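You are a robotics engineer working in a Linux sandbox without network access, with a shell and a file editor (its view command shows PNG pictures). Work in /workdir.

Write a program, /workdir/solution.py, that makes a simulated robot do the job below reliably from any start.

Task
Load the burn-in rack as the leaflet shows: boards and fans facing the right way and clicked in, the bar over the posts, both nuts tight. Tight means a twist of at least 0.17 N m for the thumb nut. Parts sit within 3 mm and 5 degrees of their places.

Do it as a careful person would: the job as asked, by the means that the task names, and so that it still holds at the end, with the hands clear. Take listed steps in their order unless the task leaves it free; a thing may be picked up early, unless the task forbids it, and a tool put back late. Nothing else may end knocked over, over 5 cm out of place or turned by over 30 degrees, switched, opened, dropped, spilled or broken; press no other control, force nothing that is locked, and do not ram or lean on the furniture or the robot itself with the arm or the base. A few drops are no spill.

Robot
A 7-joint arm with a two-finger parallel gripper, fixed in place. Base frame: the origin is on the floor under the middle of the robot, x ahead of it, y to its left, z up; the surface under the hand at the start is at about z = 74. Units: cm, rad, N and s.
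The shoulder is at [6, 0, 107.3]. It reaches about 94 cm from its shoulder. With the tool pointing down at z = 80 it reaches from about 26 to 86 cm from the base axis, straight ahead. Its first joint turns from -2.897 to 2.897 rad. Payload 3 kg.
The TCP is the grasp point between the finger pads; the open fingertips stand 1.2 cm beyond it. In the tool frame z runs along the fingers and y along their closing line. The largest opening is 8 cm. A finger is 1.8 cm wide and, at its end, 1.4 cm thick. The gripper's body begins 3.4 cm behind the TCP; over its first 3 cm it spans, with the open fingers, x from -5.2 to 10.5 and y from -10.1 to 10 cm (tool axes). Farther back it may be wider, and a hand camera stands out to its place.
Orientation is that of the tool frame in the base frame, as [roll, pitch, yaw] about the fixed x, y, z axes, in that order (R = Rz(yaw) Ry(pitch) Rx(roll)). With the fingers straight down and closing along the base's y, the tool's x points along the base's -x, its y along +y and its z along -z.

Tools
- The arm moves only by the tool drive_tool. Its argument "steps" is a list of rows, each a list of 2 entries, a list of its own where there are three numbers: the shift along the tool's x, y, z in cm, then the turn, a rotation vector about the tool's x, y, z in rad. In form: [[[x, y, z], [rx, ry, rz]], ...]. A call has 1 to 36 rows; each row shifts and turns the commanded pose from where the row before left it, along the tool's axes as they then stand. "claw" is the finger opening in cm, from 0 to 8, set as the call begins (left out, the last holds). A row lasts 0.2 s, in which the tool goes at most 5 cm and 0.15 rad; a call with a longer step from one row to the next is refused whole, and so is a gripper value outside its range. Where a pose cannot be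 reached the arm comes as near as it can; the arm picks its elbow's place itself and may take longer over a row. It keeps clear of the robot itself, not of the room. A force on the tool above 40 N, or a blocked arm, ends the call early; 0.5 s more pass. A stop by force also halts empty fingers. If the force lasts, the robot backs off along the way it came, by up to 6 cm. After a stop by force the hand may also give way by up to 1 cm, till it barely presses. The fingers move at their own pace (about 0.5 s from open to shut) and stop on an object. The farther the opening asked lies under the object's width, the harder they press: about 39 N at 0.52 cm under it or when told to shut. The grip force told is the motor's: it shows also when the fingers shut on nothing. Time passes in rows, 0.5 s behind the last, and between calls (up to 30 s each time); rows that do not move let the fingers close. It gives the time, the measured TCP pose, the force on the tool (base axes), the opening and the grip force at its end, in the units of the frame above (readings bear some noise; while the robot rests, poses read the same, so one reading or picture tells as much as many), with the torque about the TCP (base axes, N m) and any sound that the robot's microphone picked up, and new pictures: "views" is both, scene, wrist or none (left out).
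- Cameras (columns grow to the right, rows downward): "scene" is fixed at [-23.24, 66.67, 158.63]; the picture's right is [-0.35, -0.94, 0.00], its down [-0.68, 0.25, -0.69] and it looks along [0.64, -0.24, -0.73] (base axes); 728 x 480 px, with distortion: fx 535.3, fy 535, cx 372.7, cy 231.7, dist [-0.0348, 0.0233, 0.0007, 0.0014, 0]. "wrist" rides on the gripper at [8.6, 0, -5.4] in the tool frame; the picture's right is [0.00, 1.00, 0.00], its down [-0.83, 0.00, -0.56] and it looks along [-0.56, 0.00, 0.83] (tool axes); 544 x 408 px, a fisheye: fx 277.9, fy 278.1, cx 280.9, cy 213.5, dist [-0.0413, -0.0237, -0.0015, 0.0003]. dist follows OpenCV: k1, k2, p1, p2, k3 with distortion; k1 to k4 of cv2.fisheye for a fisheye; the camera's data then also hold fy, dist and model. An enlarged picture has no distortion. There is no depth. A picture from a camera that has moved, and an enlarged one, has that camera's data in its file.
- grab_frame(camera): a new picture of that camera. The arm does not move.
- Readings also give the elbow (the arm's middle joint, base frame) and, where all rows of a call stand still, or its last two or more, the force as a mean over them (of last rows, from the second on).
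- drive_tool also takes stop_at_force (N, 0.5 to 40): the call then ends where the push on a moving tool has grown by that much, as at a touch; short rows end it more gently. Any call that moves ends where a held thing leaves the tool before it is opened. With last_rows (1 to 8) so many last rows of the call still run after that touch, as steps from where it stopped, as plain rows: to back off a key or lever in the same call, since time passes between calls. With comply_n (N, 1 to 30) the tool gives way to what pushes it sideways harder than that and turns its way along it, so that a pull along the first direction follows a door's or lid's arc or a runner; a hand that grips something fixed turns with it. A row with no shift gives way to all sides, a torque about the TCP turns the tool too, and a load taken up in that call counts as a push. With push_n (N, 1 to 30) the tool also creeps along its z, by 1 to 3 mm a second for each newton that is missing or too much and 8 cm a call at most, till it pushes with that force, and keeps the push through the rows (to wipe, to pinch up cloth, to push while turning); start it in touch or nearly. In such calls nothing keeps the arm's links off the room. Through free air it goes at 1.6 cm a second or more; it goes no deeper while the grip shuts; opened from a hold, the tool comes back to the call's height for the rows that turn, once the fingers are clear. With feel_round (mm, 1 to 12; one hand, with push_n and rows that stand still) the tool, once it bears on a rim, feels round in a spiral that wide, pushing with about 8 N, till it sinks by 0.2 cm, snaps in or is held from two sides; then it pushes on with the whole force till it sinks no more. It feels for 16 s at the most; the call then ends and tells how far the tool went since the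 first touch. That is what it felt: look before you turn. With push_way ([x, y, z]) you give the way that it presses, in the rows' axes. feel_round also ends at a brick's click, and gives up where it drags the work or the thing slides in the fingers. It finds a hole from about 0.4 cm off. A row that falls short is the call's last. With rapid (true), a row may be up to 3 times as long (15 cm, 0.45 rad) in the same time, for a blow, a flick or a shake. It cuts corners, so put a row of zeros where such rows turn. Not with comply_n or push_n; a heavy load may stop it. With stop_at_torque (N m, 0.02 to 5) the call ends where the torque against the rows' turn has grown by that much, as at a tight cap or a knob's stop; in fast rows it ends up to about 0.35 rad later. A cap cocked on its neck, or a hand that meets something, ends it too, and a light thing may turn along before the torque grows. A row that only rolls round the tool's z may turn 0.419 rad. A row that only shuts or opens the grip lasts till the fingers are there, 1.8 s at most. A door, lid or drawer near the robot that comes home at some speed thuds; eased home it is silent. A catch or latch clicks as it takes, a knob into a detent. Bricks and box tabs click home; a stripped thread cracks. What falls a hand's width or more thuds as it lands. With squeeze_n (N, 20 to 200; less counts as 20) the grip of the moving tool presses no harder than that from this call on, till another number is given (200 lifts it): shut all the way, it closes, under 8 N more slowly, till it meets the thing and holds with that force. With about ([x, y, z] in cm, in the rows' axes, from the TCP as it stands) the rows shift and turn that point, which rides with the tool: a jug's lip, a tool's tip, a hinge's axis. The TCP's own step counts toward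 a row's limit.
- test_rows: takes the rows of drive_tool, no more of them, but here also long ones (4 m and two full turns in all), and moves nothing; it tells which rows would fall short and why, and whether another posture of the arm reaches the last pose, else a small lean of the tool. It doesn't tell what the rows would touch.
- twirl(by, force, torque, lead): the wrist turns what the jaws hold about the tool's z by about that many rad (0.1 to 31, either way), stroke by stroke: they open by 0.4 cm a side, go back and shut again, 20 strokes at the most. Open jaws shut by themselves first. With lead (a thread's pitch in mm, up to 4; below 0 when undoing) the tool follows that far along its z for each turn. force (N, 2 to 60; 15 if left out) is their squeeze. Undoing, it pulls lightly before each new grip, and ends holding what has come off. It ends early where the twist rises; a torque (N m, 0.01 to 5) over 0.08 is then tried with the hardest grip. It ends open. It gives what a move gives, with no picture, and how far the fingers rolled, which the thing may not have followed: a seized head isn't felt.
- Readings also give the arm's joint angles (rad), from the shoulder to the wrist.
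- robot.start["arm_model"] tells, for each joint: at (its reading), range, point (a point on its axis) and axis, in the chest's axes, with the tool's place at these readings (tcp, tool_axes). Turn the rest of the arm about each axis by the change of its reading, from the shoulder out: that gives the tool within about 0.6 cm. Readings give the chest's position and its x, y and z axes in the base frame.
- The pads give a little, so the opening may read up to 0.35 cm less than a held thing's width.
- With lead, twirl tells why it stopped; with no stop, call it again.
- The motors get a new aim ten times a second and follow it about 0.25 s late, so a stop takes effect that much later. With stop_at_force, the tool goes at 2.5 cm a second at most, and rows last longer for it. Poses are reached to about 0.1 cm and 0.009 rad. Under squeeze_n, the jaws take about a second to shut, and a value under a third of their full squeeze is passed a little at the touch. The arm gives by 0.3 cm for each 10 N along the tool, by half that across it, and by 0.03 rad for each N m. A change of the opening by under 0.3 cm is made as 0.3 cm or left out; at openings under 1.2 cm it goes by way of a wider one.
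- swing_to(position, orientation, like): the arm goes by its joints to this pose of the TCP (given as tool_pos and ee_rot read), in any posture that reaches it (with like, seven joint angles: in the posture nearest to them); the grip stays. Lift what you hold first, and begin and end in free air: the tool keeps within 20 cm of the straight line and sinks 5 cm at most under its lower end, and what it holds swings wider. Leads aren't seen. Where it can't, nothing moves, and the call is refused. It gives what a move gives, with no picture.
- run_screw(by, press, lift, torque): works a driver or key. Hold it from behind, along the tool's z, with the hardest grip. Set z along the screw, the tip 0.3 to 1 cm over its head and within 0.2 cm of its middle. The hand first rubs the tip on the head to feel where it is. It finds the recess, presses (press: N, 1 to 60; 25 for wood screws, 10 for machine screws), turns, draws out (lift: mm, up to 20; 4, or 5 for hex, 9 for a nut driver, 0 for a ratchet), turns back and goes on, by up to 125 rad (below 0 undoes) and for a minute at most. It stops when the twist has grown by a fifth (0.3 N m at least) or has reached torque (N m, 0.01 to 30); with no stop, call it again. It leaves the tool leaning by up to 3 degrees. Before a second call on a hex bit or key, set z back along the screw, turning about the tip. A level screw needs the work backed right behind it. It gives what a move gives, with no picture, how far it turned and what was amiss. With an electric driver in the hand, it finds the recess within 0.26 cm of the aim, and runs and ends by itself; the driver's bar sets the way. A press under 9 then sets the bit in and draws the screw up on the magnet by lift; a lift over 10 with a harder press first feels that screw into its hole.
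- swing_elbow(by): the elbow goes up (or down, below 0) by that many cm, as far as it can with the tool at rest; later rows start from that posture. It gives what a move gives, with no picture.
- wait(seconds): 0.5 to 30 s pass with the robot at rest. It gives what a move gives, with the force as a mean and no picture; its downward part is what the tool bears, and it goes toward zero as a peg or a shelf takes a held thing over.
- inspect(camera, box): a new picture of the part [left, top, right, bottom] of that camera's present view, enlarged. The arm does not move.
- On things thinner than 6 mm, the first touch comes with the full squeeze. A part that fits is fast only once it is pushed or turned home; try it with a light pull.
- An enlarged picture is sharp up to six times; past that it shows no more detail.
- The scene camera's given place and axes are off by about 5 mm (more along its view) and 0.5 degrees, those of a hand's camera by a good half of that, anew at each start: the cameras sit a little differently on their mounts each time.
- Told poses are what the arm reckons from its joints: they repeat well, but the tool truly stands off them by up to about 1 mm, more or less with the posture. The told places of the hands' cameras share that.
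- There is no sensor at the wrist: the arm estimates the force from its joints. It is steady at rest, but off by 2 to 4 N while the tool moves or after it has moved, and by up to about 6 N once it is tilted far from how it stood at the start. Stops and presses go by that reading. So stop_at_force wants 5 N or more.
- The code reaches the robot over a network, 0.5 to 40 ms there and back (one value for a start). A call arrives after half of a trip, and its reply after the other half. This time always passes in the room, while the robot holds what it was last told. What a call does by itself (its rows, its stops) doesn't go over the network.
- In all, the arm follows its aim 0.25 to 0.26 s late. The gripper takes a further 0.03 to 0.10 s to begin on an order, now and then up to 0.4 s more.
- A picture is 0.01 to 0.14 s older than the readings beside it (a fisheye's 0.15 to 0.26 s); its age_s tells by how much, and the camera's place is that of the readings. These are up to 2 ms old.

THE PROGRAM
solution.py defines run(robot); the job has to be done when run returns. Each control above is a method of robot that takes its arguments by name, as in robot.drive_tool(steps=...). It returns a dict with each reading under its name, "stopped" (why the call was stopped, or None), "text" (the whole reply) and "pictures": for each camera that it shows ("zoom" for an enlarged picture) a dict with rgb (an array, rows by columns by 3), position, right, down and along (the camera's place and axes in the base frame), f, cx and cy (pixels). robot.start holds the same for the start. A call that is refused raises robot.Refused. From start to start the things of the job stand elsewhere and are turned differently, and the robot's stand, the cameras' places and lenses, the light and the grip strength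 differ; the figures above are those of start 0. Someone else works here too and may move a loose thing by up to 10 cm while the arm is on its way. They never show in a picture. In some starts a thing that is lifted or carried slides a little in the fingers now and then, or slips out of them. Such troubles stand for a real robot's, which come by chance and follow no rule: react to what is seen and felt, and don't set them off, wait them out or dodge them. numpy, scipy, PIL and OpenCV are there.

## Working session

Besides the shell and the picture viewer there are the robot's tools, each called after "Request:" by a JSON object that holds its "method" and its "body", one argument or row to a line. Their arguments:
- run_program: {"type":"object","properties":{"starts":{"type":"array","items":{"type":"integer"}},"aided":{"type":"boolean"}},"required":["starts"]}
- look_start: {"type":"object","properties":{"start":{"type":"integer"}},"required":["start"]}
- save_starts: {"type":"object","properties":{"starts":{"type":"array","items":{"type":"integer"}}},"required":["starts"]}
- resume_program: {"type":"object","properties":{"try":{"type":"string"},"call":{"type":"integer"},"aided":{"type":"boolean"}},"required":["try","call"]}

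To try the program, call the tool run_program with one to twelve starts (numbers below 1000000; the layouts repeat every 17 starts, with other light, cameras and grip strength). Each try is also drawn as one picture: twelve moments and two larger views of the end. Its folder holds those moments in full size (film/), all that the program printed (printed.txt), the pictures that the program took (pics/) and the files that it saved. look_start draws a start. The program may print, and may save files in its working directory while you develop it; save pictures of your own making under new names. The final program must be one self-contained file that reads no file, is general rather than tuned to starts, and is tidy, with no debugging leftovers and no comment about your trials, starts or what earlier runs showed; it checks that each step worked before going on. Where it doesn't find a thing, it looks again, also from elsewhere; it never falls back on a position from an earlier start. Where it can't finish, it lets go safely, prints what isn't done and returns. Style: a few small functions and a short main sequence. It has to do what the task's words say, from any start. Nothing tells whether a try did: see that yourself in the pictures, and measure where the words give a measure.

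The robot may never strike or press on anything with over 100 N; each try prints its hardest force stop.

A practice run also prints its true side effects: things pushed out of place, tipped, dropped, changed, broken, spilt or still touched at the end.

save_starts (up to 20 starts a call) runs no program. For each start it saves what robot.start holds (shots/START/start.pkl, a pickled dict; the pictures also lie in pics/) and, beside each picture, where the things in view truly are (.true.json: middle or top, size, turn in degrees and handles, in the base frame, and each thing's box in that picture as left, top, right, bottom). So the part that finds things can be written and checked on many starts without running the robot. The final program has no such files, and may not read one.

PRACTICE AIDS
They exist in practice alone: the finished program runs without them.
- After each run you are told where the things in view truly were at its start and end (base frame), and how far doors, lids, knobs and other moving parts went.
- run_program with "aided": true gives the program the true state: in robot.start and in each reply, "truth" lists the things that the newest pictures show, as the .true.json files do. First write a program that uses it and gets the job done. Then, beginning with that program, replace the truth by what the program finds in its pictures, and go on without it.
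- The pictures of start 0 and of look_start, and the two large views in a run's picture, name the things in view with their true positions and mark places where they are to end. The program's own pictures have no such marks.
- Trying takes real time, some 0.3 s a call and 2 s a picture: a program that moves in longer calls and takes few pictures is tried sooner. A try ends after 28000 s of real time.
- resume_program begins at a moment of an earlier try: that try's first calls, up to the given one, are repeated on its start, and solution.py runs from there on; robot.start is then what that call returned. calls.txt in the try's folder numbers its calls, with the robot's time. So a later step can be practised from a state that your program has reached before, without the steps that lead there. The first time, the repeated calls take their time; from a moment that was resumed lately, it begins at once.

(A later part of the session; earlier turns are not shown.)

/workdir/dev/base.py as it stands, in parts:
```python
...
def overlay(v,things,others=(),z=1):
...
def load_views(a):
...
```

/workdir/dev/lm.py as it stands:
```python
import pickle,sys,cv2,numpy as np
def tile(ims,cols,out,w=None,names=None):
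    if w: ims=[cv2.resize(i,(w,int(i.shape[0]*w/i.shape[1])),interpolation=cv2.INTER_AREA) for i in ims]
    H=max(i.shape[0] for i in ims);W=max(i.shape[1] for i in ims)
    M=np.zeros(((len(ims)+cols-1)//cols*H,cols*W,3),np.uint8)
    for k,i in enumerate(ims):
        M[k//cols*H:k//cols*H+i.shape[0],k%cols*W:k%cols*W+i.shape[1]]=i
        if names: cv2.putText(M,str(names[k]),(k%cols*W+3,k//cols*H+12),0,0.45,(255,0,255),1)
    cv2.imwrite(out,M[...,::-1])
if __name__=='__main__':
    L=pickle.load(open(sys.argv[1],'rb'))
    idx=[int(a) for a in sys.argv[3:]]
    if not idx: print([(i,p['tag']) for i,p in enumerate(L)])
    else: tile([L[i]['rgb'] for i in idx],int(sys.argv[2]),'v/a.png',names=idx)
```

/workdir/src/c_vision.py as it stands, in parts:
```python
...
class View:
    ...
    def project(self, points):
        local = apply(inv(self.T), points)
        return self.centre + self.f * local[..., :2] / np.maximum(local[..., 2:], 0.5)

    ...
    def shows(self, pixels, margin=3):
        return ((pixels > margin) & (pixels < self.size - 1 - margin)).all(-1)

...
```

```bash
cd /workdir && cat dev/hook.py dev/f.sh; for d in runs/030_start*; do echo "== $d"; grep -E "INJECT|FAILED|TROUBLE" $d/log.txt | cut -c1-150 | awk '{k=$0; sub(/^[0-9]+s c[0-9]+ v[0-9]+ /,"",k); if (k!=p) print; p=k}' | head -24; done
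```

```text
import pickle, time as _time
_T0 = _time.time(); _VIEWS = []; _STATE = {}
np.set_printoptions(precision=2, suppress=True, linewidth=200)
def _fmt(a):
    if isinstance(a, np.ndarray) and a.shape == (4, 4): return f"<{a[:3,3]} r{np.degrees(rotvec(a))}>"
    if isinstance(a, Thing): return f"{a.kind}<{a.middle} yaw {heading(a.T[:3,0]):.1f} tilt {tilt(a.T):.1f}>"
    if isinstance(a, (float, np.floating)): return f"{a:.2f}"
    if isinstance(a, list): return "[" + " ".join(map(_fmt, a)) + "]"
    return str(a)
def trace(*a):
    with open("log.txt", "a") as f: print(f"{_time.time()-_T0:.0f}s c{_STATE.get('n',0)} v{len(_VIEWS)}", *map(_fmt, a), file=f)
def keep_view(view, arm):
    cell = _STATE.get("cell")
    d = dict(jpg=cv2.imencode(".jpg", view.rgb, [1, 96])[1], f=view.f, centre=view.centre, T=view.T, tool=arm.T, opening=arm.opening,
             things=[(t.kind, t.T) for t in cell.things] if cell else [], load=(cell.load.kind, cell.load.T) if cell and cell.load else None)
    _VIEWS.append(0); view.n = len(_VIEWS) - 1
    with open("views.pkl", "ab") as f: pickle.dump(d, f)
class _Spy:
    def __init__(s, r): s.r = r; s.start = r.start; s.Refused = r.Refused
    def __getattr__(s, n):
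        def call(**k):
            _STATE["n"] = _STATE.get("n", 0) + 1
            o = getattr(s.r, n)(**k); s.last = o; _STATE["t"] = _time.time()
            if "truth" in o: _STATE["truth"] = o["truth"]
            extra = [l for l in o["text"].split("\n") if l.split(":")[0] not in ("time_s","tool_pos","ee_rot","force","moment","opening","gripper_force","joint angles","elbow","chest position","chest axes","mean force","joints allow a turn about the tool's z of")]
            if n not in ("inspect", "grab_frame") and (extra or o["stopped"]): trace("  *", n, {a: b for a, b in k.items() if a != "steps"}, o.get("time_s"), o.get("tool_pos"), o.get("force"), o.get("opening"), " | ".join(extra)[:700])
            return o
        return call
def checkpoint(cell, step):
    i = [s is step for s in JOB].index(True); trace("=====", step.kind, i)
    st = {k: v for k, v in cell.arm.robot.start.items()}
    pickle.dump(dict(things=[(t.kind, t.T, t in cell.fixed) for t in cell.things], err=cell.arm.mount_error, gain=cell.arm.gain,
                     foot=cell.footprint, n=_STATE["n"], start=st), open(f"cp{i}.pkl", "wb"))
def restore(robot, run, i):
    d = pickle.load(open(f"/workdir/runs/{run}/cp{i}.pkl", "rb")); spy = _Spy(robot); now = robot.start
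    spy.start = d.get("start") or pickle.load(open(f"/workdir/shots/{run.split('start')[1]}/start.pkl", "rb"))
    cell = _STATE["cell"] = Cell(spy); cell.arm.note(robot.drive_tool(steps=STILL)); _STATE["n"] = d["n"] + 1
    cell.things = [Thing(k, SHAPES[k], T) for k, T, _ in d["things"]]; cell.rack, cell.leaflet = cell.things[:2]
    cell.fixed = [t for t, (_, _, f) in zip(cell.things, d["things"]) if f]
    cell.arm.mount_error, cell.arm.gain, cell.footprint, cell.headroom = d["err"], d["gain"], d["foot"], 0.0
    return cell
def watchdog():
    if _time.time() - _STATE.get("t", _time.time()) > 400 or _time.time() - _T0 > 5500: raise RuntimeError("watchdog")
#!/bin/bash
# f.sh run from lines width [exclude]
grep -v "  \* " $(ls -d /workdir/runs/*$1 | tail -1)/log.txt | sed -n "/$2/,\$p" | sed -E 's/ +/ /g; s/\[ /[/g; s/^[0-9]+s //; s/; the commanded.*//; s/ r\[[^]]*\]>/>/g' | grep -Ev "^c[0-9]* v[0-9]* (${5:-search})" | head -$3 | cut -c1-${4:-150}
== runs/030_start17
== runs/030_start18
410s c174 v37 INJECT board at [-18.96   1.08  17.42]
410s c174 v37 TROUBLE injected
464s c191 v42 TROUBLE the hand finds no way to take a board
982s c306 v79 FAILED 2 board injected; the hand finds no way to take a board
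998s c313 v81 TROUBLE the hand finds no way to take a board
2077s c493 v134 TROUBLE a board was not found
2732s c584 v159 TROUBLE the hand finds no way to take a board
2872s c631 v174 FAILED 3 board the hand finds no way to take a board; a board was not found
2888s c639 v176 TROUBLE the hand finds no way to take a board
3764s c857 v238 INJECT board at [-22.46  -1.79  17.42]
3764s c857 v238 TROUBLE injected
4085s c873 v243 TROUBLE the hand finds no way to take a board
4116s c887 v247 FAILED 4 board the hand finds no way to take a board; injected
4130s c894 v249 TROUBLE the hand finds no way to take a board
4676s c1026 v288 FAILED 5 board the hand finds no way to take a board
4690s c1033 v290 TROUBLE the hand finds no way to take a board
== runs/030_start19
343s c78 v21 INJECT guide at [ 28.49 -13.58  14.05]
343s c78 v21 TROUBLE injected
489s c208 v44 INJECT board at [-28.17   6.31  17.49]
489s c208 v44 TROUBLE injected
679s c404 v81 INJECT board at [-26.46  -3.39  13.06]
679s c404 v81 TROUBLE injected
1084s c554 v110 INJECT board at [-4.59 -0.85 17.53]
1084s c554 v110 TROUBLE injected
1728s c762 v147 INJECT fan at [-3.69  6.75 10.2 ]
1728s c762 v147 TROUBLE injected
2551s c1146 v215 TROUBLE the fingers did not get round the nut
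== runs/030_start20
353s c80 v21 INJECT guide at [10.72  0.88 14.21]
353s c80 v21 TROUBLE injected
567s c274 v54 INJECT board at [-15.96   2.22  17.5 ]
567s c274 v54 TROUBLE injected
1077s c340 v74 TROUBLE the hand finds no way to take a board
2111s c615 v136 INJECT board at [-26.03 -11.28  11.74]
2111s c615 v136 TROUBLE injected
2644s c779 v169 TROUBLE the hand finds no way to take a board
3751s c932 v211 TROUBLE a board was not found
3872s c948 v215 TROUBLE the hand finds no way to take a board
== runs/030_start21
313s c78 v21 INJECT guide at [27.79 -2.94 14.21]
313s c78 v21 TROUBLE injected
827s c262 v51 INJECT guide at [16.98 -4.46  9.88]
827s c262 v51 TROUBLE injected
1041s c283 v57 TROUBLE the guide is no longer where it was
1219s c311 v61 TROUBLE a part has slipped out of the fingers
1818s c518 v96 INJECT board at [-8.06 -0.03 17.36]
1818s c518 v96 TROUBLE injected
1897s c534 v101 TROUBLE the hand finds no way to take a board
2018s c642 v123 INJECT board at [-0.94  0.03 11.06]
2018s c642 v123 TROUBLE injected
2107s c686 v132 TROUBLE the hand finds no way to take a board
2225s c788 v152 INJECT board at [-20.64 -13.39  17.45]
2225s c788 v152 TROUBLE injected
3045s c879 v179 TROUBLE the hand finds no way to take a board
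== runs/030_start22
430s c113 v29 TROUBLE a part has slipped out of the fingers
530s c194 v44 INJECT board at [-7.89  0.47 17.47]
530s c194 v44 TROUBLE injected
1891s c403 v95 TROUBLE a part has slipped out of the fingers
3188s c575 v142 INJECT board at [  8.39 -13.34   8.39]
3188s c575 v142 TROUBLE injected
3325s c609 v149 TROUBLE there is no clear way for the hand
3669s c693 v162 TROUBLE a part has slipped out of the fingers
== runs/030_start23
325s c78 v21 TROUBLE a part has slipped out of the fingers
928s c143 v34 INJECT guide at [17.48  4.78 18.11]
928s c143 v34 TROUBLE injected
1391s c347 v67 INJECT board at [-6.95  0.06 17.45]
1391s c347 v67 TROUBLE injected
2252s c476 v104 TROUBLE a board was not found
2923s c619 v140 TROUBLE a part has slipped out of the fingers
3252s c710 v159 TROUBLE the board has slid too far in the fingers
== runs/030_start24
505s c278 v57 INJECT board at [-8.42  2.8  17.34]
505s c278 v57 TROUBLE injected
924s c433 v85 INJECT board at [-1.85  1.2  17.43]
924s c433 v85 TROUBLE injected
1431s c602 v118 INJECT board at [-20.49  -0.27  17.34]
1431s c602 v118 TROUBLE injected
1782s c774 v149 INJECT board at [-14.11  -1.06  17.46]
1782s c774 v149 TROUBLE injected
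2265s c935 v179 INJECT fan at [15.85  9.85 14.12]
2265s c935 v179 TROUBLE injected
3164s c1042 v210 TROUBLE a fan was not found
3993s c1160 v236 TROUBLE row 16 steps farther than a row can; nothing moved
4183s c1190 v240 TROUBLE a part has slipped out of the fingers
4841s c1374 v271 INJECT fan at [20.54  9.08  8.11]
4841s c1374 v271 TROUBLE injected
5231s c1641 v322 TROUBLE a part has slipped out of the fingers
5405s c1773 v339 INJECT nut at [14.05  2.54 12.33]
5405s c1773 v339 TROUBLE injected
== runs/030_start26
392s c122 v29 INJECT guide at [ -0.13 -10.98  10.04]
392s c122 v29 TROUBLE injected
495s c208 v44 INJECT board at [-19.35   1.75  17.36]
495s c208 v44 TROUBLE injected
1470s c658 v125 INJECT fan at [12.46 -0.14 18.33]
1470s c658 v125 TROUBLE injected
2732s c1060 v204 INJECT bar at [-0.12 -4.28 17.71]
2732s c1060 v204 TROUBLE injected
2808s c1080 v209 TROUBLE the hand finds no way to take a bar
3212s c1219 v246 FAILED 12 bar injected; the hand finds no way to take a bar
== runs/030_start27
310s c74 v21 INJECT guide at [ 7.4   3.14 14.09]
310s c74 v21 TROUBLE injected
442s c167 v37 INJECT guide at [-0.12 -3.24  5.48]
442s c167 v37 TROUBLE injected
830s c502 v101 TROUBLE a part has slipped out of the fingers
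994s c564 v113 TROUBLE the hand finds no way to take a board
1202s c691 v148 FAILED 7 board a part has slipped out of the fingers; the hand finds no way to take a board
1230s c717 v152 INJECT fan at [-0.12  8.4  13.99]
1230s c717 v152 TROUBLE injected
2193s c828 v183 TROUBLE a fan was not found
== runs/030_start32
636s c399 v77 TROUBLE stopped in row 36: the force on the tool passed its limit at 41 N (the readings are from after the stop); the commanded pose is 
848s c451 v87 TROUBLE the board has slid too far in the fingers
1089s c480 v92 TROUBLE the fingers did not get round the board
3287s c725 v153 INJECT board at [ 21.28 -12.31   9.72]
3287s c725 v153 TROUBLE injected
== runs/030_start33
524s c116 v33 INJECT guide at [14.62 -1.61 14.15]
524s c116 v33 TROUBLE injected
1168s c300 v63 INJECT guide at [ 31.26 -10.15  14.03]
1168s c300 v63 TROUBLE injected
1228s c336 v70 TROUBLE a part has slipped out of the fingers
1380s c438 v88 INJECT board at [-7.15  0.21 17.34]
1380s c438 v88 TROUBLE injected
2018s c641 v125 INJECT board at [-10.84   2.36  19.78]
2018s c641 v125 TROUBLE injected
2470s c827 v158 INJECT board at [ 2.11 -0.07 13.55]
2470s c827 v158 TROUBLE injected
2554s c843 v163 TROUBLE the hand finds no way to take a board
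2752s c949 v185 INJECT board at [-5.06  1.02 17.45]
2752s c949 v185 TROUBLE injected
2984s c991 v194 TROUBLE there is no clear way for the hand
3339s c1130 v219 TROUBLE the hand finds no way to take a board
4776s c1419 v306 FAILED 7 board the hand finds no way to take a board
4926s c1443 v310 INJECT fan at [-18.63  -9.07  16.31]
4926s c1443 v310 TROUBLE injected
```

```bash
cd /workdir && grep -n "c399 v77 TROUBLE" runs/030_start32/log.txt | cut -c1-20; awk '/c3[5-9][0-9] |c4[0-5][0-9] /' runs/030_start32/log.txt | sed -E 's/ +/ /g; s/\[ /[/g; s/; the commanded.*//' | cut -c1-230 | head -60
```

```text
136:636s c399 v77 TR
592s c354 v70 load [0.78] <[0.11 -0.1 -0.06] r[0.44 0.05 -0.14]>
595s c356 v71 aim 0.76 <[-0.06 -0.02 0.05] r[-0. -0.07 0.04]> off <[0. 0.04 3.92] r[-0.2 0.02 -0.26]>
600s c362 v71 * drive_tool {'stop_at_force': 7} 626.20 [47.82 45.97 84.44] [-2.50 -1.30 2.20] 3.85 stopped in row 26: the force on the tool changed by as much as was asked
600s c362 v71 lowered <[-0.03 -0.02 0.15] r[-0.09 0.31 0.14]> [-2.5 -1.3 2.2]
601s c364 v72 load [0.85] <[0.13 -0.11 -0.06] r[0.33 -0.67 0.1 ]>
602s c365 v72 pressed 15 <[47.84 46.01 84.41] r[166.17 -68.69 -0.61]> [-3.6 -2.2 14.8]
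603s c366 v72 * drive_tool {'push_n': 20, 'push_way': [0.004999979166692628, -0.005592554527886434, 0.9999718613752019]} 631.30 [47.81 46.00 84.29] [-5.60 -4.90 18.80] 3.85 heard: snap
603s c366 v72 pressed 20 <[47.81 46. 84.29] r[166.15 -68.69 -0.52]> [-5.6 -4.9 18.8]
607s c370 v73 sits board [0.85] [0.01 -0.01 0.02] [0.05 -0.04 0.13]
607s c370 v73 ===== board 6
612s c375 v74 * swing_elbow {'by': 20} 649.20 [23.11 64.29 90.15] [0.30 -1.80 1.40] 4.85 out of reach, approached as far as the arm can: row 1
614s c377 v75 size_up board<[23.01 64.02 79.37] yaw -141.0 tilt 4.0> [0.85] [-0.04 -0.02 0.21]
617s c377 v75 plan board (0, -1, 0) 0 True <[50.82 44.5 76.2 ] r[0.04 -0.03 -44.96]> lean 4.00 0.04
621s c381 v75 * swing_elbow {'by': 20} 664.20 [22.35 64.80 87.90] [-0.40 -0.40 0.60] 4.85 out of reach, approached as far as the arm can: row 1
622s c383 v76 hover 0.94 <[-0.08 -0.03 0. ] r[-0.26 -0.49 -0.19]>
630s c398 v77 load [0.33 0.33 0.61] <[1.47 0.04 -0.31] r[0.24 13.57 0.1 ]>
636s c399 v77 * drive_tool {} 693.40 [49.63 44.70 92.93] [-1.70 -0.70 5.30] 3.86 stops so far: 1, the hardest at 41 N | stopped in row 36: the force on the tool passed its limit at 41 N (the readings are from after the stop)
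636s c399 v77 TROUBLE stopped in row 36: the force on the tool passed its limit at 41 N (the readings are from after the stop)
638s c400 v77 * drive_tool {} 697.20 [50.00 22.91 84.98] [-1.80 -0.30 1.60] 3.85 heard: pop | stops so far: 1, the hardest at 41 N
641s c401 v77 * drive_tool {'stop_at_force': 6} 704.50 [50.20 22.88 80.40] [-0.30 -1.20 1.80] 3.85 stops so far: 1, the hardest at 41 N | stopped in row 34: the force on the tool changed by as much as was asked
641s c402 v77 * drive_tool {'claw': 4.8} 706.00 [50.13 22.88 80.39] [-2.10 -1.40 1.50] 4.85 stops so far: 1, the hardest at 41 N
642s c403 v77 * drive_tool {} 708.70 [50.96 21.96 85.21] [-1.60 1.50 2.80] 4.85 stops so far: 1, the hardest at 41 N
644s c404 v77 * drive_tool {} 712.00 [52.53 22.00 87.81] [0.50 -0.20 0.70] 4.85 stops so far: 1, the hardest at 41 N
644s c405 v77 * drive_tool {} 712.80 [52.53 22.00 87.81] [0.50 -0.20 0.70] 4.85 stops so far: 1, the hardest at 41 N
646s c407 v78 * drive_tool {} 718.60 [52.49 22.20 87.81] [-2.30 1.20 0.40] 4.85 stops so far: 1, the hardest at 41 N
646s c408 v78 * drive_tool {} 719.30 [52.49 22.20 87.81] [-2.30 1.20 0.40] 4.85 stops so far: 1, the hardest at 41 N
649s c410 v79 * drive_tool {} 722.00 [53.72 22.99 90.50] [-1.10 -1.80 0.40] 4.85 stops so far: 1, the hardest at 41 N
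650s c411 v79 * drive_tool {} 722.70 [53.72 22.99 90.50] [-1.10 -1.80 0.40] 4.85 stops so far: 1, the hardest at 41 N
651s c413 v80 * drive_tool {} 728.50 [53.25 20.65 90.37] [-0.90 -0.40 0.60] 4.85 stops so far: 1, the hardest at 41 N
652s c414 v80 * drive_tool {} 729.20 [53.25 20.65 90.37] [-0.90 -0.40 0.60] 4.85 stops so far: 1, the hardest at 41 N
720s c415 v81 search board [0.54@49,22/86 0.46@49,22/86 0.46@49,22/86 0.46@49,22/86 0.46@49,22/86]
732s c415 v81 size_up board<[49.16 22.2 74.59] yaw -43.7 tilt 85.7> [-0.37 0.54 -0.28 0.54] [-3.17 0.13 -2.26]
809s c415 v81 plan board (4, 1, 15) 0 False <[52.94 42.38 76.5 ] r[-0.03 -0.05 135.04]> lean 55.73 29.99
814s c416 v81 * drive_tool {'claw': 4.8} 760.50 [53.25 20.66 90.37] [-0.90 -0.40 0.60] 4.85 stops so far: 1, the hardest at 41 N
815s c417 v81 * drive_tool {} 768.30 [53.47 16.64 80.56] [-0.60 0.30 0.60] 4.85 stops so far: 1, the hardest at 41 N
816s c418 v81 * drive_tool {} 772.00 [53.51 15.96 78.79] [-2.90 0.60 2.50] 4.85 stops so far: 1, the hardest at 41 N
816s c419 v81 * swing_elbow {'by': 20} 773.10 [53.53 15.90 78.78] [-0.70 -0.50 1.90] 4.85 out of reach, approached as far as the arm can: row 1 | stops so far: 1, the hardest at 41 N
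817s c420 v81 * drive_tool {} 773.80 [53.52 15.92 78.79] [-0.70 -0.50 1.90] 4.85 stops so far: 1, the hardest at 41 N
818s c421 v82 hover 0.57 <[0.07 0.05 0.18] r[-0.07 -0.39 -0.35]>
818s c422 v82 * drive_tool {} 775.00 [53.71 15.91 78.75] [0.80 -1.40 2.30] 4.85 stops so far: 1, the hardest at 41 N
818s c423 v82 * drive_tool {} 776.10 [53.73 16.03 78.76] [0.10 -1.20 2.50] 4.85 stops so far: 1, the hardest at 41 N
819s c424 v82 * drive_tool {} 777.30 [53.72 15.94 78.88] [0.60 0.50 2.10] 4.85 stops so far: 1, the hardest at 41 N
819s c425 v82 * drive_tool {} 778.40 [53.73 15.93 78.76] [-0.30 -0.60 2.70] 4.85 stops so far: 1, the hardest at 41 N
819s c426 v82 * drive_tool {} 779.50 [53.73 15.94 78.77] [0.20 -0.90 1.30] 4.85 stops so far: 1, the hardest at 41 N
820s c427 v82 * drive_tool {'stop_at_force': 8} 783.80 [51.00 18.94 75.97] [0.10 -1.90 1.10] 4.85 stops so far: 1, the hardest at 41 N
820s c428 v82 * drive_tool {} 784.90 [51.00 18.94 75.98] [0.10 -1.90 1.10] 4.85 stops so far: 1, the hardest at 41 N
821s c429 v82 * drive_tool {} 786.00 [50.91 18.91 75.96] [0.40 -1.60 0.80] 4.85 stops so far: 1, the hardest at 41 N
821s c430 v82 * drive_tool {} 787.10 [50.93 18.95 75.91] [0.20 0.00 1.50] 4.85 stops so far: 1, the hardest at 41 N
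821s c431 v82 * drive_tool {'claw': 0.0} 788.60 [50.94 18.94 75.91] [-0.80 -1.20 0.40] 3.83 stops so far: 1, the hardest at 41 N
822s c432 v82 * drive_tool {'stop_at_force': 20} 791.00 [50.90 18.97 77.91] [-1.70 -1.80 1.80] 3.83 stops so far: 1, the hardest at 41 N
823s c433 v82 * drive_tool {} 791.70 [50.90 18.97 77.90] [-1.80 -1.90 1.80] 3.83 stops so far: 1, the hardest at 41 N
824s c434 v83 load [0.81] <[0.05 0.1 0.12] r[-0.21 0.02 -0.56]>
830s c435 v83 * drive_tool {} 800.30 [54.18 36.36 89.08] [-1.30 -1.80 1.30] 3.83 stops so far: 1, the hardest at 41 N
832s c436 v83 * drive_tool {} 804.60 [53.97 42.69 90.29] [0.40 -2.60 1.20] 3.83 stops so far: 1, the hardest at 41 N
833s c437 v83 * swing_elbow {'by': 20} 805.40 [53.97 42.68 90.29] [0.30 -2.50 1.40] 3.83 out of reach, approached as far as the arm can: row 1 | stops so far: 1, the hardest at 41 N
833s c438 v83 * drive_tool {} 806.10 [53.97 42.68 90.28] [0.30 -2.50 1.30] 3.83 stops so far: 1, the hardest at 41 N
835s c439 v84 load [0.43 0.85] <[-0.01 -0.12 0.06] r[-0.1 13.43 -0.08]>
836s c440 v84 * drive_tool {} 807.10 [53.97 42.68 90.28] [0.40 -2.60 1.30] 3.83 stops so far: 1, the hardest at 41 N
839s c441 v85 aim 0.37 <[0. 0. 0.] r[0. 0. 0.]> off <[-1.92 -0.07 5.75] r[0.26 13.8 -0.58]>
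840s c442 v85 * drive_tool {} 809.50 [54.08 42.67 88.89] [1.70 0.50 11.50] 3.82 stops so far: 1, the hardest at 41 N
```

```bash
cd /workdir && cat dev/sv.py dev/off.py dev/sub.py res.sh build.sh; ls runs/030_start32 | head -30; ls runs/030_start32/film | head -20
```

```text
exec(open('/workdir/dev/base.py').read())
# usage: sv.py run cols width i j k ...   (overlay with the things known at the next view)
V=load_views(sys.argv[1]); idx=[int(a) for a in sys.argv[4:]]
ims=[]
for i in idx:
    v=V[i]; w=V[min(i+1,len(V)-1)]
    T=list(w.things)+([v.load] if v.load else [])
    ims.append(overlay(v,[t for t in T if v.shows(v.project(t.corners),-20).any()]) if int(sys.argv[3])>0 else v.rgb)
tile(ims,int(sys.argv[2]),'v/a.png',w=abs(int(sys.argv[3])),names=idx)
exec(open('/workdir/dev/base.py').read())
class Fake:
    def __init__(s,start): s.start=start
def offline(run,cp,view=None):
    d=pickle.load(open(f'/workdir/runs/{run}/cp{cp}.pkl','rb')); cell=Cell(Fake(d['start']))
    cell.things=[Thing(k,SHAPES[k],T) for k,T,_ in d['things']]; cell.fixed=[t for t,(_,_,f) in zip(cell.things,d['things']) if f]
    cell.arm.mount_error,cell.arm.gain,cell.footprint,cell.headroom=d['err'],d['gain'],d['foot'],0.0
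    V=load_views(run)
    if view is not None:
        v=V[view]; n=[t.middle for t in cell.fixed]; cell.things=list(v.things); cell.fixed=[t for t in cell.things if min(norm(t.middle-m) for m in n)<1e-3]
        cell.arm.T=v.tool; cell.arm.opening=round(v.blind[0].shape.solids[2][0][:,1].min()*2,1); cell.load=v.load and v.load.at(inv(v.tool)@v.load.T)
    cell.rack,cell.leaflet=cell.things[:2]
    return cell,V
def sub(f,a,b):
    f='/workdir/src/'+f; s=open(f).read(); assert s.count(a)==1,(f,a,s.count(a)); open(f,'w').write(s.replace(a,b))
def cut(f,a,b,new):
    f='/workdir/src/'+f; s=open(f).read(); i=s.index(a); j=s.index(b,i+1) if b else len(s); open(f,'w').write(s[:i]+new+s[j:])
#!/bin/bash
# res.sh run first [last]: builds a solution that goes on from a checkpoint; prints the call to resume at
cat > /workdir/dev/_res.py <<EOT
def run(robot):
    cell = restore(robot, "$1", $2)
    try:
        for step in JOB[$2:${3:-15}]:
            checkpoint(cell, step); install(cell, step)
    except Exception:
        import traceback; trace(traceback.format_exc()); print("failed")
EOT
cd /workdir; ./build.sh dev/hook.py dev/_res.py; python -c "import pickle; print('call', pickle.load(open('runs/$1/cp$2.pkl','rb'))['n'])"
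#!/bin/bash
# usage: build.sh [extra files]
cd /workdir; cat src/[a-y]_*.py "$@" > solution.py; python -m pyflakes solution.py 2>/dev/null; python -m py_compile solution.py; wc -l solution.py
calls.txt
cp0.pkl
cp1.pkl
cp2.pkl
cp3.pkl
cp4.pkl
cp5.pkl
cp6.pkl
cp7.pkl
film
film.png
log.txt
pics
printed.txt
solution.py
views.pkl
00_0s.png
01_51s.png
02_135s.png
03_234s.png
04_366s.png
05_577s.png
06_805s.png
07_1087s.png
08_1340s.png
09_1670s.png
10_2093s.png
11_2521s.png
```

```bash
cd /workdir && python dev/sv.py 030_start32 3 -480 74 75 76 77 78 79
```

```text
(no output)
```

View /workdir/v/a.png

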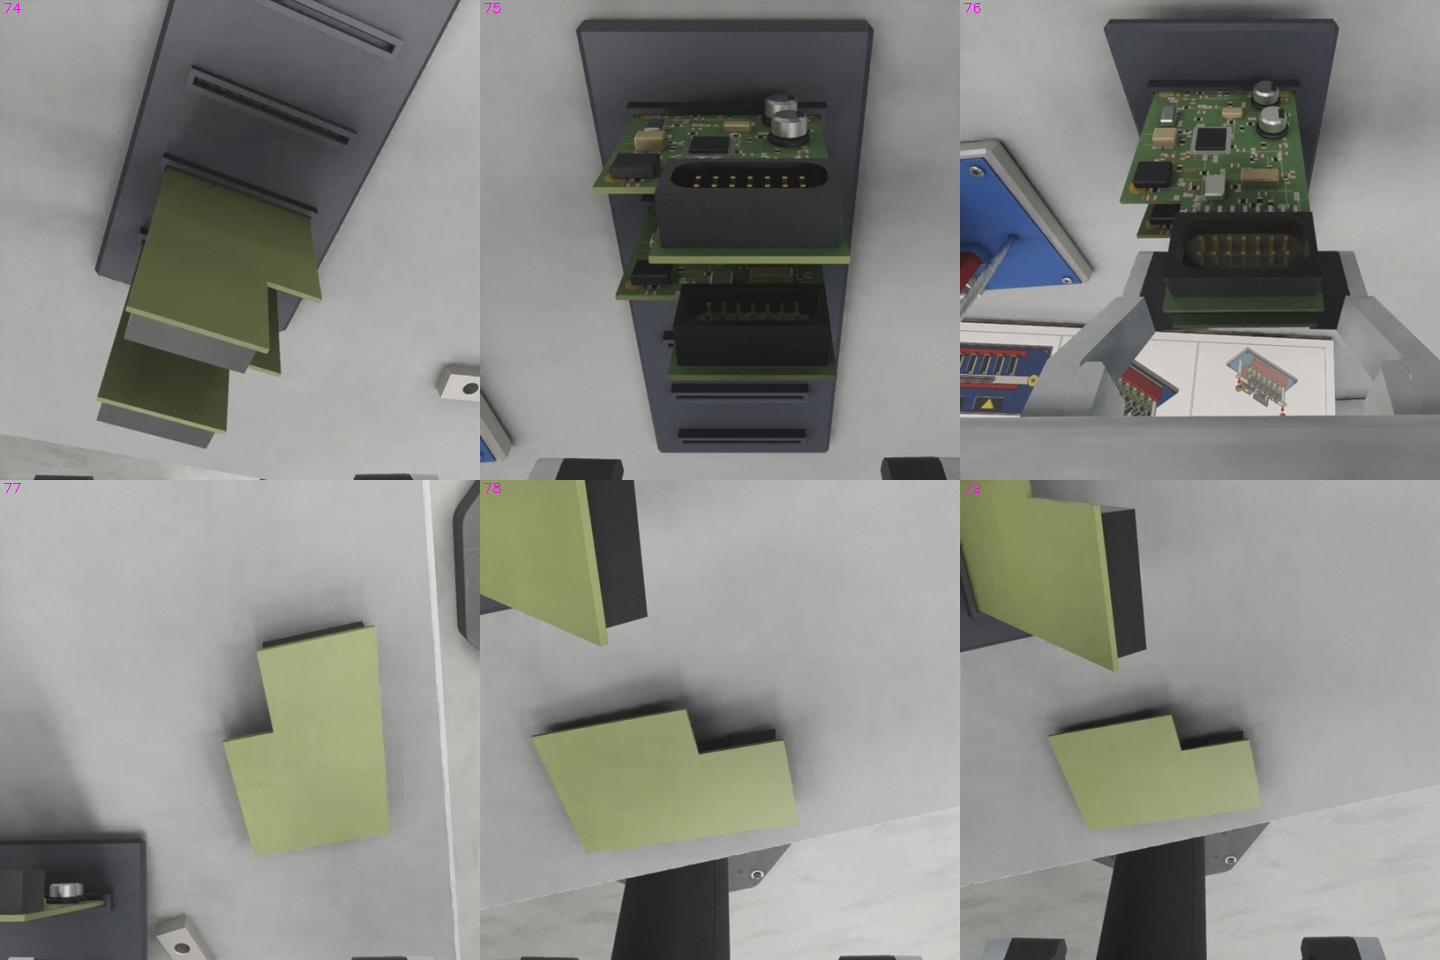

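```bash
cd /workdir && awk '/c(4[89][0-9]|50[0-5]) /' runs/030_start27/log.txt | sed -E 's/ +/ /g; s/\[ /[/g; s/; the commanded.*//' | cut -c1-250 | head -20; awk '/c(38[4-9]|39[0-9]) /' runs/030_start32/calls.txt | head; sed -n 384,400p runs/030_start32/calls.txt | cut -c1-200; python dev/sv.py 030_start27 3 -480 98 99 100 101 102 103
```

```text
810s c484 v99 size_up board<[15.89 43.85 79.4 ] yaw -169.1 tilt 3.6> [0.91] [0.19 -0.21 0.2 ]
817s c484 v99 plan board (0, -1, 0) 0 True <[49.16 24.47 76.2 ] r[0.05 0.02 -45.37]> lean 3.60 0.05
821s c489 v100 hover 0.95 <[-0.02 -0.06 -0.02] r[-0.31 0.07 0.05]>
828s c501 v101 load [0.72 0.70] <[-0.01 -0.07 0.01] r[0.01 -0.19 0.46]>
830s c502 v101 * drive_tool {} 875.90 [16.04 45.00 95.05] [0.30 0.70 0.80] 0.00 stopped in row 8: the held thing left the tool
830s c502 v101 TROUBLE a part has slipped out of the fingers
384 666.1 s drive_tool
385 667.2 s drive_tool
386 668.4 s drive_tool
387 669.5 s drive_tool
388 670.6 s drive_tool
389 674.9 s drive_tool
390 676.0 s drive_tool
391 677.1 s drive_tool
392 678.2 s drive_tool
393 679.3 s drive_tool
394 680.4 s drive_tool
395 682.0 s drive_tool
396 684.3 s drive_tool
397 685.0 s drive_tool
398 685.0 s inspect
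399 693.4 s drive_tool
400 697.2 s drive_tool
```

View /workdir/v/a.png

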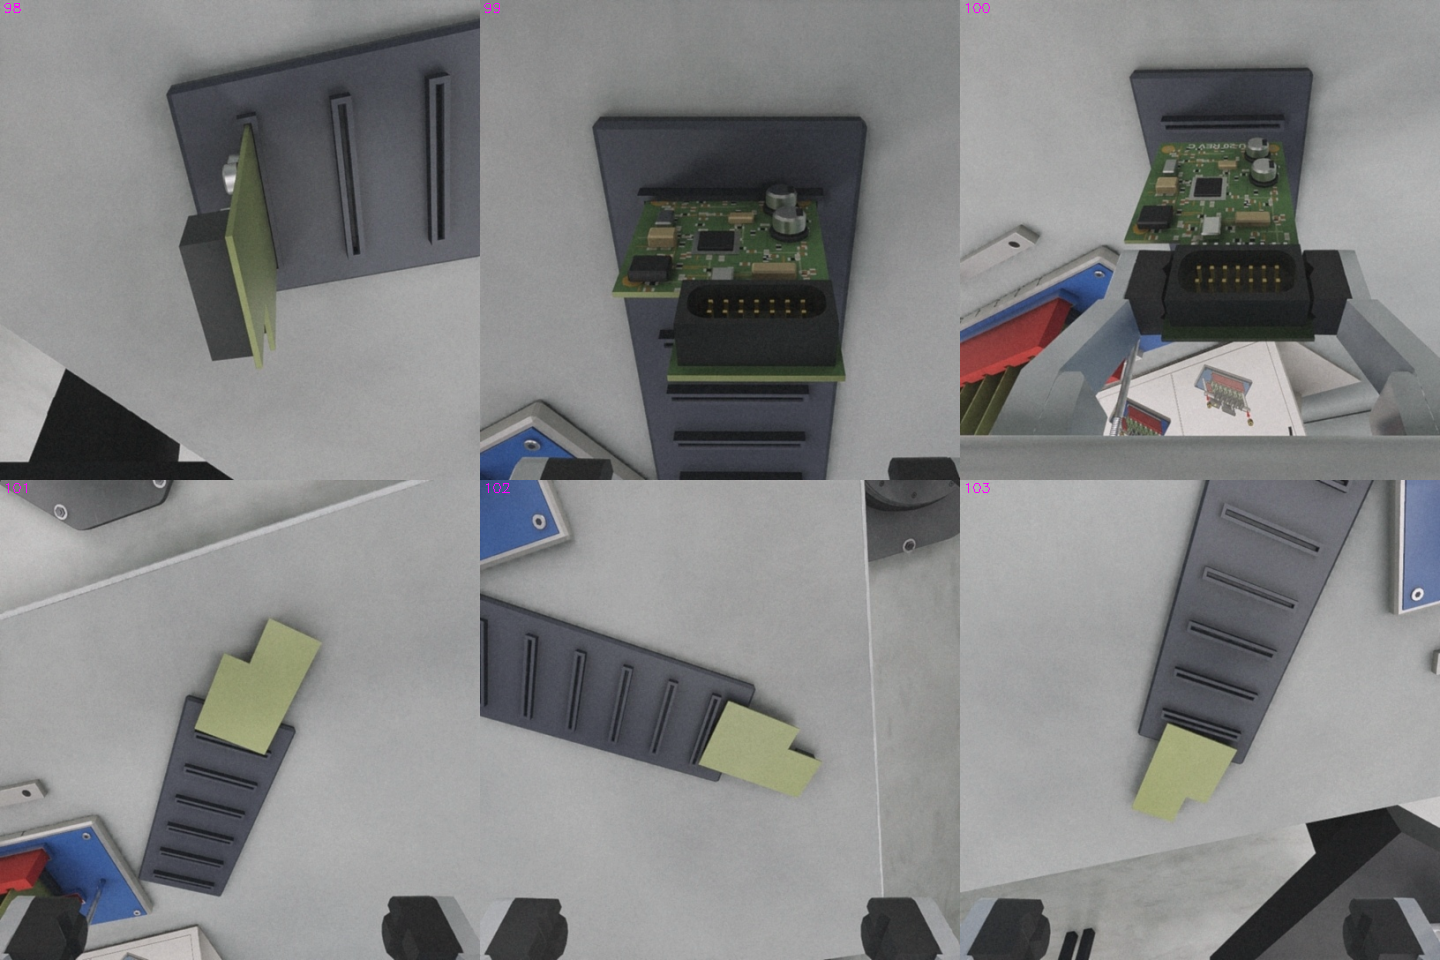

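```bash
cd /workdir && cat dev/base.py; cat > dev/mv.py <<'E'
exec(open('/workdir/dev/base.py').read())
# usage: mv.py cols width run:idx ...
ims=[];names=[];C={}
for a in sys.argv[3:]:
    r,i=a.split(':'); i=int(i)
    if r not in C: C={r:load_views(r)}
    V=C[r]; v=V[i]; w=V[min(i+1,len(V)-1)]
    T=list(w.things)+([v.load] if v.load else [])
    ims.append(overlay(v,[t for t in T if v.shows(v.project(t.corners),-20).any()]) if int(sys.argv[2])>0 else v.rgb); names.append(a)
tile(ims,int(sys.argv[1]),'v/a.png',w=abs(int(sys.argv[2])),names=names)
E
python dev/mv.py 4 400 030_start18:41 030_start20:73 030_start20:168 030_start21:100 030_start21:131 030_start21:178 030_start27:112 030_start33:162 030_start33:218 030_start26:208 030_start18:242 030_start20:214
```

```text
import pickle,sys,time,json,glob
sys.path.insert(0,'/workdir/dev')
for f in sorted(glob.glob('/workdir/src/[a-y]_*.py')): exec(compile(open(f).read(),f,'exec'))
from lm import tile
np.set_printoptions(precision=2,suppress=True,linewidth=170)
def trace(*a): print(*a)
def watchdog(): pass
def told(p):
    T=np.eye(4); T[:3,:3]=Rotation.from_matrix(np.c_[p['right'],p['down'],p['along']]).as_matrix(); T[:3,3]=p['position']; return T
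def mkview(p,H=np.eye(4)):
    rgb=p['rgb']
    if p.get('model')=='radial':
        K=np.array([[p['f'],0,p['cx']],[0,p['fy'],p['cy']],[0,0,1]]); rgb=cv2.undistort(rgb,K,p['dist'])
    return View(rgb,p['f'],(p['cx'],p['cy']),told(p)@H)
def overlay(v,things,others=(),z=1):
    im=cv2.resize(v.rgb,None,fx=z,fy=z,interpolation=cv2.INTER_CUBIC)
    for t in things:
        o=Outline(v,t,[x for x in list(things)+list(others) if x is not t],0.2,most=1500)
        if not len(o.index): continue
        off,cl=o.peaks(1.5)
        for p,a,c in zip(o.pixels,off,cl):
            cv2.circle(im,tuple(np.rint((p+.5)*z-.5).astype(int).tolist()),0 if o.scale*z<12 else 1,(0,255,0) if abs(a)<1.3 and c>.3 else (255,0,255),-1)
    return im
def ps(T): return f'{T[:3,3]} yaw {heading(T[:3,0]):.1f} tilt {tilt(T):.1f}'
KINDS={'card guide':'guide','spacer sleeve':'sleeve','hold-down bar':'bar','burn-in board':'board','cooling fan':'fan','thumb nut':'nut','fittings holder':'holder'}
def true_things(truth):
    out=[]
    for t in (truth['things'] if isinstance(truth,dict) else truth):
        k=KINDS.get(t['name'])
        if k:
            th=Thing(k,SHAPES[k],pose(t['centre'])@rot('z',t['yaw']+(180 if k=='guide' else 0))@pose(-SHAPES[k].middle)); th.tilt=t['tilt']
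            if k=='board': th.T=pose(t['centre'])@rot('z',t['yaw'])@rot('y',4)@pose(-SHAPES[k].middle)
            if k=='holder': th.T[2,3]=74
            out.append(th)
    return out
def survey_views(s):
    L,truth,mount=pickle.load(open(glob.glob(f'/workdir/runs/01[12]_start{s}/log.pkl')[0],'rb'))
    g=white_balance(L[0]['rgb']); V=[]
    for p in L:
        v=mkview(p); v.own=white_balance(v.rgb)/g; v.rgb=balanced(v.rgb,g); v.blind=[Thing('hand',blind_shape(8.0),p['T'])]; v.tag=p['tag']; V.append(v)
    TT=true_things(truth)
    if not any(t.kind=='holder' for t in TT): TT+=[t for t in true_things(L[-2]['truth']) if t.kind=='holder']
    return V,TT
def scene_view(s):
    d=pickle.load(open(f'/workdir/shots/{s}/start.pkl','rb')); v=mkview(d['pictures']['scene']); v.rgb=balanced(v.rgb,white_balance(v.rgb)); return v
def rundir(a): return sorted(glob.glob(f'/workdir/runs/*_start{a}'))[-1] if str(a).isdigit() else '/workdir/runs/'+a
def load_views(a):
    V=[]
    with open(rundir(a)+'/views.pkl','rb') as f:
        while True:
            try: d=pickle.load(f)
            except EOFError: break
            v=View(cv2.imdecode(d['jpg'],1),d['f'],d['centre'],d['T'],[Thing('hand',blind_shape(round(d['opening'],1)),d['tool'])])
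            v.tool=d['tool']; v.things=[Thing(k,SHAPES[k],T) for k,T in d['things']]; v.load=d['load'] and Thing(d['load'][0],SHAPES[d['load'][0]],d['tool']@d['load'][1]); V.append(v)
    return V
def truth0(s):
    out={}
    for c in ('scene','wrist'):
        for t in true_things(json.load(open(f'/workdir/shots/{s%17}/pics/000_{c}.true.json'))): out[(t.kind,*t.middle.round(1))]=t
    return list(out.values())
```

View /workdir/v/a.png

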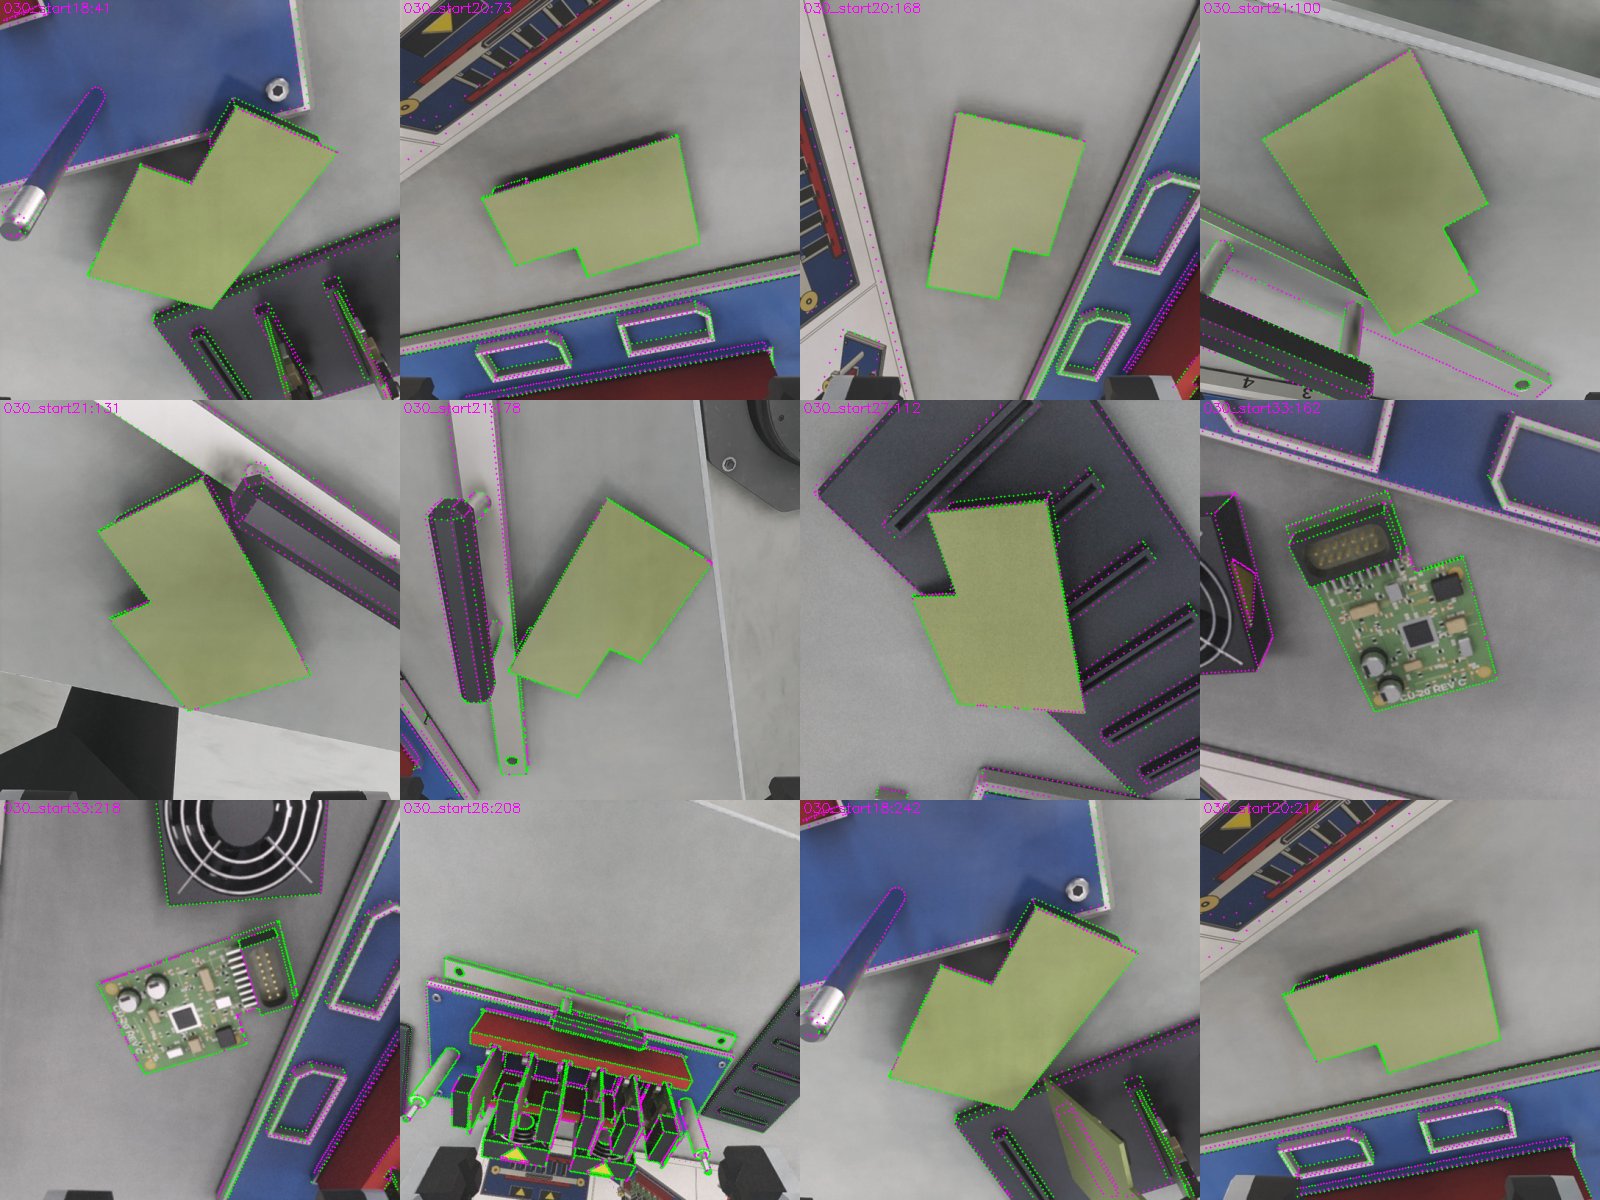

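```bash
cd /workdir && dev/f.sh 030_start22 "INJECT board" 60 190 "search|load|aim|hover|pressed|lowered"
```

```text
c194 v44 INJECT board at [-7.89 0.47 17.47]
c194 v44 TROUBLE injected
c205 v47 surveyed [board<[58.18 41.58 86.65] yaw 70.0 tilt 158.0>] missing []
c217 v51 size_up board<[58.11 43.91 86.41] yaw 41.2 tilt 143.5> [-0.52 -0.51] [-0.07 2.33 -0.24]
c227 v54 surveyed [board<[35.36 29.18 78.61] yaw 44.3 tilt 0.1>] missing []
c239 v58 size_up board<[34.89 28.64 78.6 ] yaw 45.0 tilt 2.1> [-0.28 -0.58] [-0.47 -0.54 -0.01]
c247 v60 joints [1.59 -0.15 -0.79 2.48 -0.16 0.78 -3.26] [37.85 33.45 97.07]
c248 v60 joints [1.59 -0.15 -0.79 2.48 -0.16 0.78 -3.26] [37.86 33.45 97.07]
c249 v60 joints [1.59 -0.15 -0.79 2.48 -0.16 0.78 -3.26] [37.85 33.45 97.07]
c250 v61 shifted magazine<[28.36 63.34 74.86] yaw -110.5 tilt 0.3> magazine<[28.67 63.19 74.76] yaw -110.4 tilt 0.4> 0.63
c250 v61 gone board<[25.29 55.15 79.52] yaw -110.4 tilt 3.9> -0.04
c250 v61 gone board<[26.44 58.25 79.51] yaw -110.4 tilt 3.9> 0.00
c256 v62 joints [1.88 0.24 -0.75 1.90 0.18 1.07 -0.52] [29.12 55.69 104.85]
c257 v62 joints [1.88 0.24 -0.75 1.90 0.18 1.07 -0.52] [29.12 55.7 104.83]
c258 v62 joints [1.88 0.24 -0.75 1.90 0.18 1.07 -0.52] [29.12 55.7 104.83]
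c259 v62 joints [1.88 0.24 -0.75 1.89 0.18 1.07 -0.52] [29.12 55.7 104.83]
c261 v63 joints [1.46 0.07 -0.83 2.06 0.07 1.03 -1.50] [50.43 33.65 104.87]
c262 v63 joints [1.46 0.07 -0.83 2.06 0.07 1.03 -1.50] [50.43 33.65 104.87]
c263 v63 joints [1.46 0.07 -0.83 2.06 0.07 1.03 -1.50] [50.43 33.65 104.87]
c265 v64 joints [1.95 0.14 -0.98 2.02 0.14 1.04 1.43] [36.57 47.95 104.91]
c266 v64 joints [1.95 0.14 -0.98 2.02 0.14 1.04 1.43] [36.57 47.95 104.91]
c267 v64 joints [1.95 0.14 -0.98 2.02 0.14 1.04 1.43] [36.57 47.95 104.91]
c268 v64 joints [1.95 0.14 -0.98 2.02 0.14 1.04 1.43] [36.57 47.95 104.91]
c270 v65 joints [1.39 0.41 -0.98 1.79 0.37 1.15 0.82] [59.74 31.54 104.82]
c271 v65 joints [1.32 0.37 -0.89 1.79 0.31 1.13 0.85] [59.74 31.53 104.83]
c272 v65 joints [1.32 0.37 -0.89 1.79 0.31 1.13 0.85] [59.73 31.54 104.83]
c274 v66 joints [0.95 0.23 -0.70 1.90 0.16 1.08 -0.86] [63.36 17.45 104.81]
c277 v67 shifted magazine<[28.67 63.19 74.76] yaw -110.4 tilt 0.4> magazine<[28.35 63.41 74.66] yaw -110.6 tilt 1.8> 0.62
c278 v67 joints [0.87 0.15 -0.80 2.00 0.12 1.04 -1.03] [63.34 6.12 104.86]
c279 v67 joints [0.87 0.15 -0.80 2.00 0.12 1.04 -1.03] [63.34 6.11 104.86]
c280 v67 joints [0.87 0.15 -0.80 2.00 0.12 1.04 -1.03] [63.34 6.11 104.86]
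c319 v79 surveyed [board<[25.26 55.26 79.41] yaw -109.2 tilt 4.4> board<[26.45 58.43 79.49] yaw -109.3 tilt 5.9>] missing [board]
c331 v83 size_up board<[26.39 58.22 79.47] yaw -110.6 tilt 3.7> [0.69 0.69 0.69 0.69] [-0.06 -0.21 -0.02]
c331 v83 plan board (0, -1, 0) 0 True <[42.27 52.92 76.2 ]> lean 3.73 0.02
c375 v91 sits board [0.74] [0.01 -0.02 0.04] [-0.06 0.02 -0.12]
c375 v91 ===== board 3
c383 v93 size_up board<[25.3 55.09 79.41] yaw -110.7 tilt 3.7> [0.85] [0.04 -0.17 0. ]
c383 v93 plan board (0, -1, 0) 0 True <[44.38 50.79 76.2 ]> lean 3.73 0.02
c403 v95 TROUBLE a part has slipped out of the fingers
c414 v98 surveyed [board<[22.29 50.67 74.92] yaw 73.1 tilt 92.4> board<[55.88 58.19 78.6 ] yaw -120.2 tilt 0.2>] missing []
c426 v102 size_up board<[56.2 58.41 78.13] yaw -135.6 tilt 12.7> [-0.28 -0.26] [0.31 0.21 -0.48]
c454 v111 surveyed [board<[18.27 20.5 74.65] yaw -15.8 tilt 90.4>] missing []
c467 v115 size_up board<[18.3 21.01 74.64] yaw -81.2 tilt 90.1> [-0.25 -0.25] [0.03 0.52 -0.01]
c541 v136 shifted bar<[41.06 41.75 76.79] yaw 139.4 tilt 0.3> bar<[41.03 41.61 77.06] yaw 139.2 tilt 0.4> 0.70
c541 v136 surveyed [board<[22.26 50.55 74.15] yaw -127.6 tilt 80.9>] missing []
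c553 v140 size_up board<[22.32 50.66 74.96] yaw 70.0 tilt 92.4> [0.28 0.58] [0.06 0.12 0.82]
c553 v140 plan board (4, -1, 35) 0 False <[48. 26.64 74.08]> lean 12.45 0.50
c575 v142 INJECT board at [8.39 -13.34 8.39]
c575 v142 TROUBLE injected
c590 v145 surveyed [board<[42.88 33.59 74.59] yaw -116.1 tilt 86.6>] missing []
c597 v147 size_up board<[42.87 33.65 74.62] yaw -122.0 tilt 87.1> [0.76] [-0.02 0.05 0.03]
c597 v147 plan board (4, -1, 35) 0 False <[48. 26.64 74.08]> lean 7.12 0.50
c609 v149 TROUBLE there is no clear way for the hand
c632 v153 size_up board<[48.06 22.03 74.59] yaw -124.3 tilt 86.1> [0.56 0.56 0.56 0.56] [0. -0.01 -0. ]
c632 v153 plan board (4, -1, 35) 0 False <[48. 26.64 74.08]> lean 6.13 0.50
c674 v160 size_up board<[48.06 22.05 74.59] yaw -87.2 tilt 86.0> [0.55 0.56 0.55 0.55] [0.06 0.05 0.35]
c674 v160 plan board (4, 1, 7) 0 False <[52.83 42.28 76.5 ]> lean 48.02 38.01
c693 v162 TROUBLE a part has slipped out of the fingers
c704 v165 surveyed [board<[57. 32.84 74.51] yaw 138.7 tilt 91.9>] missing []
c717 v169 size_up board<[57.02 32.87 74.52] yaw 131.5 tilt 93.3> [0.23 0.23] [0.02 0.03 0.01]
```

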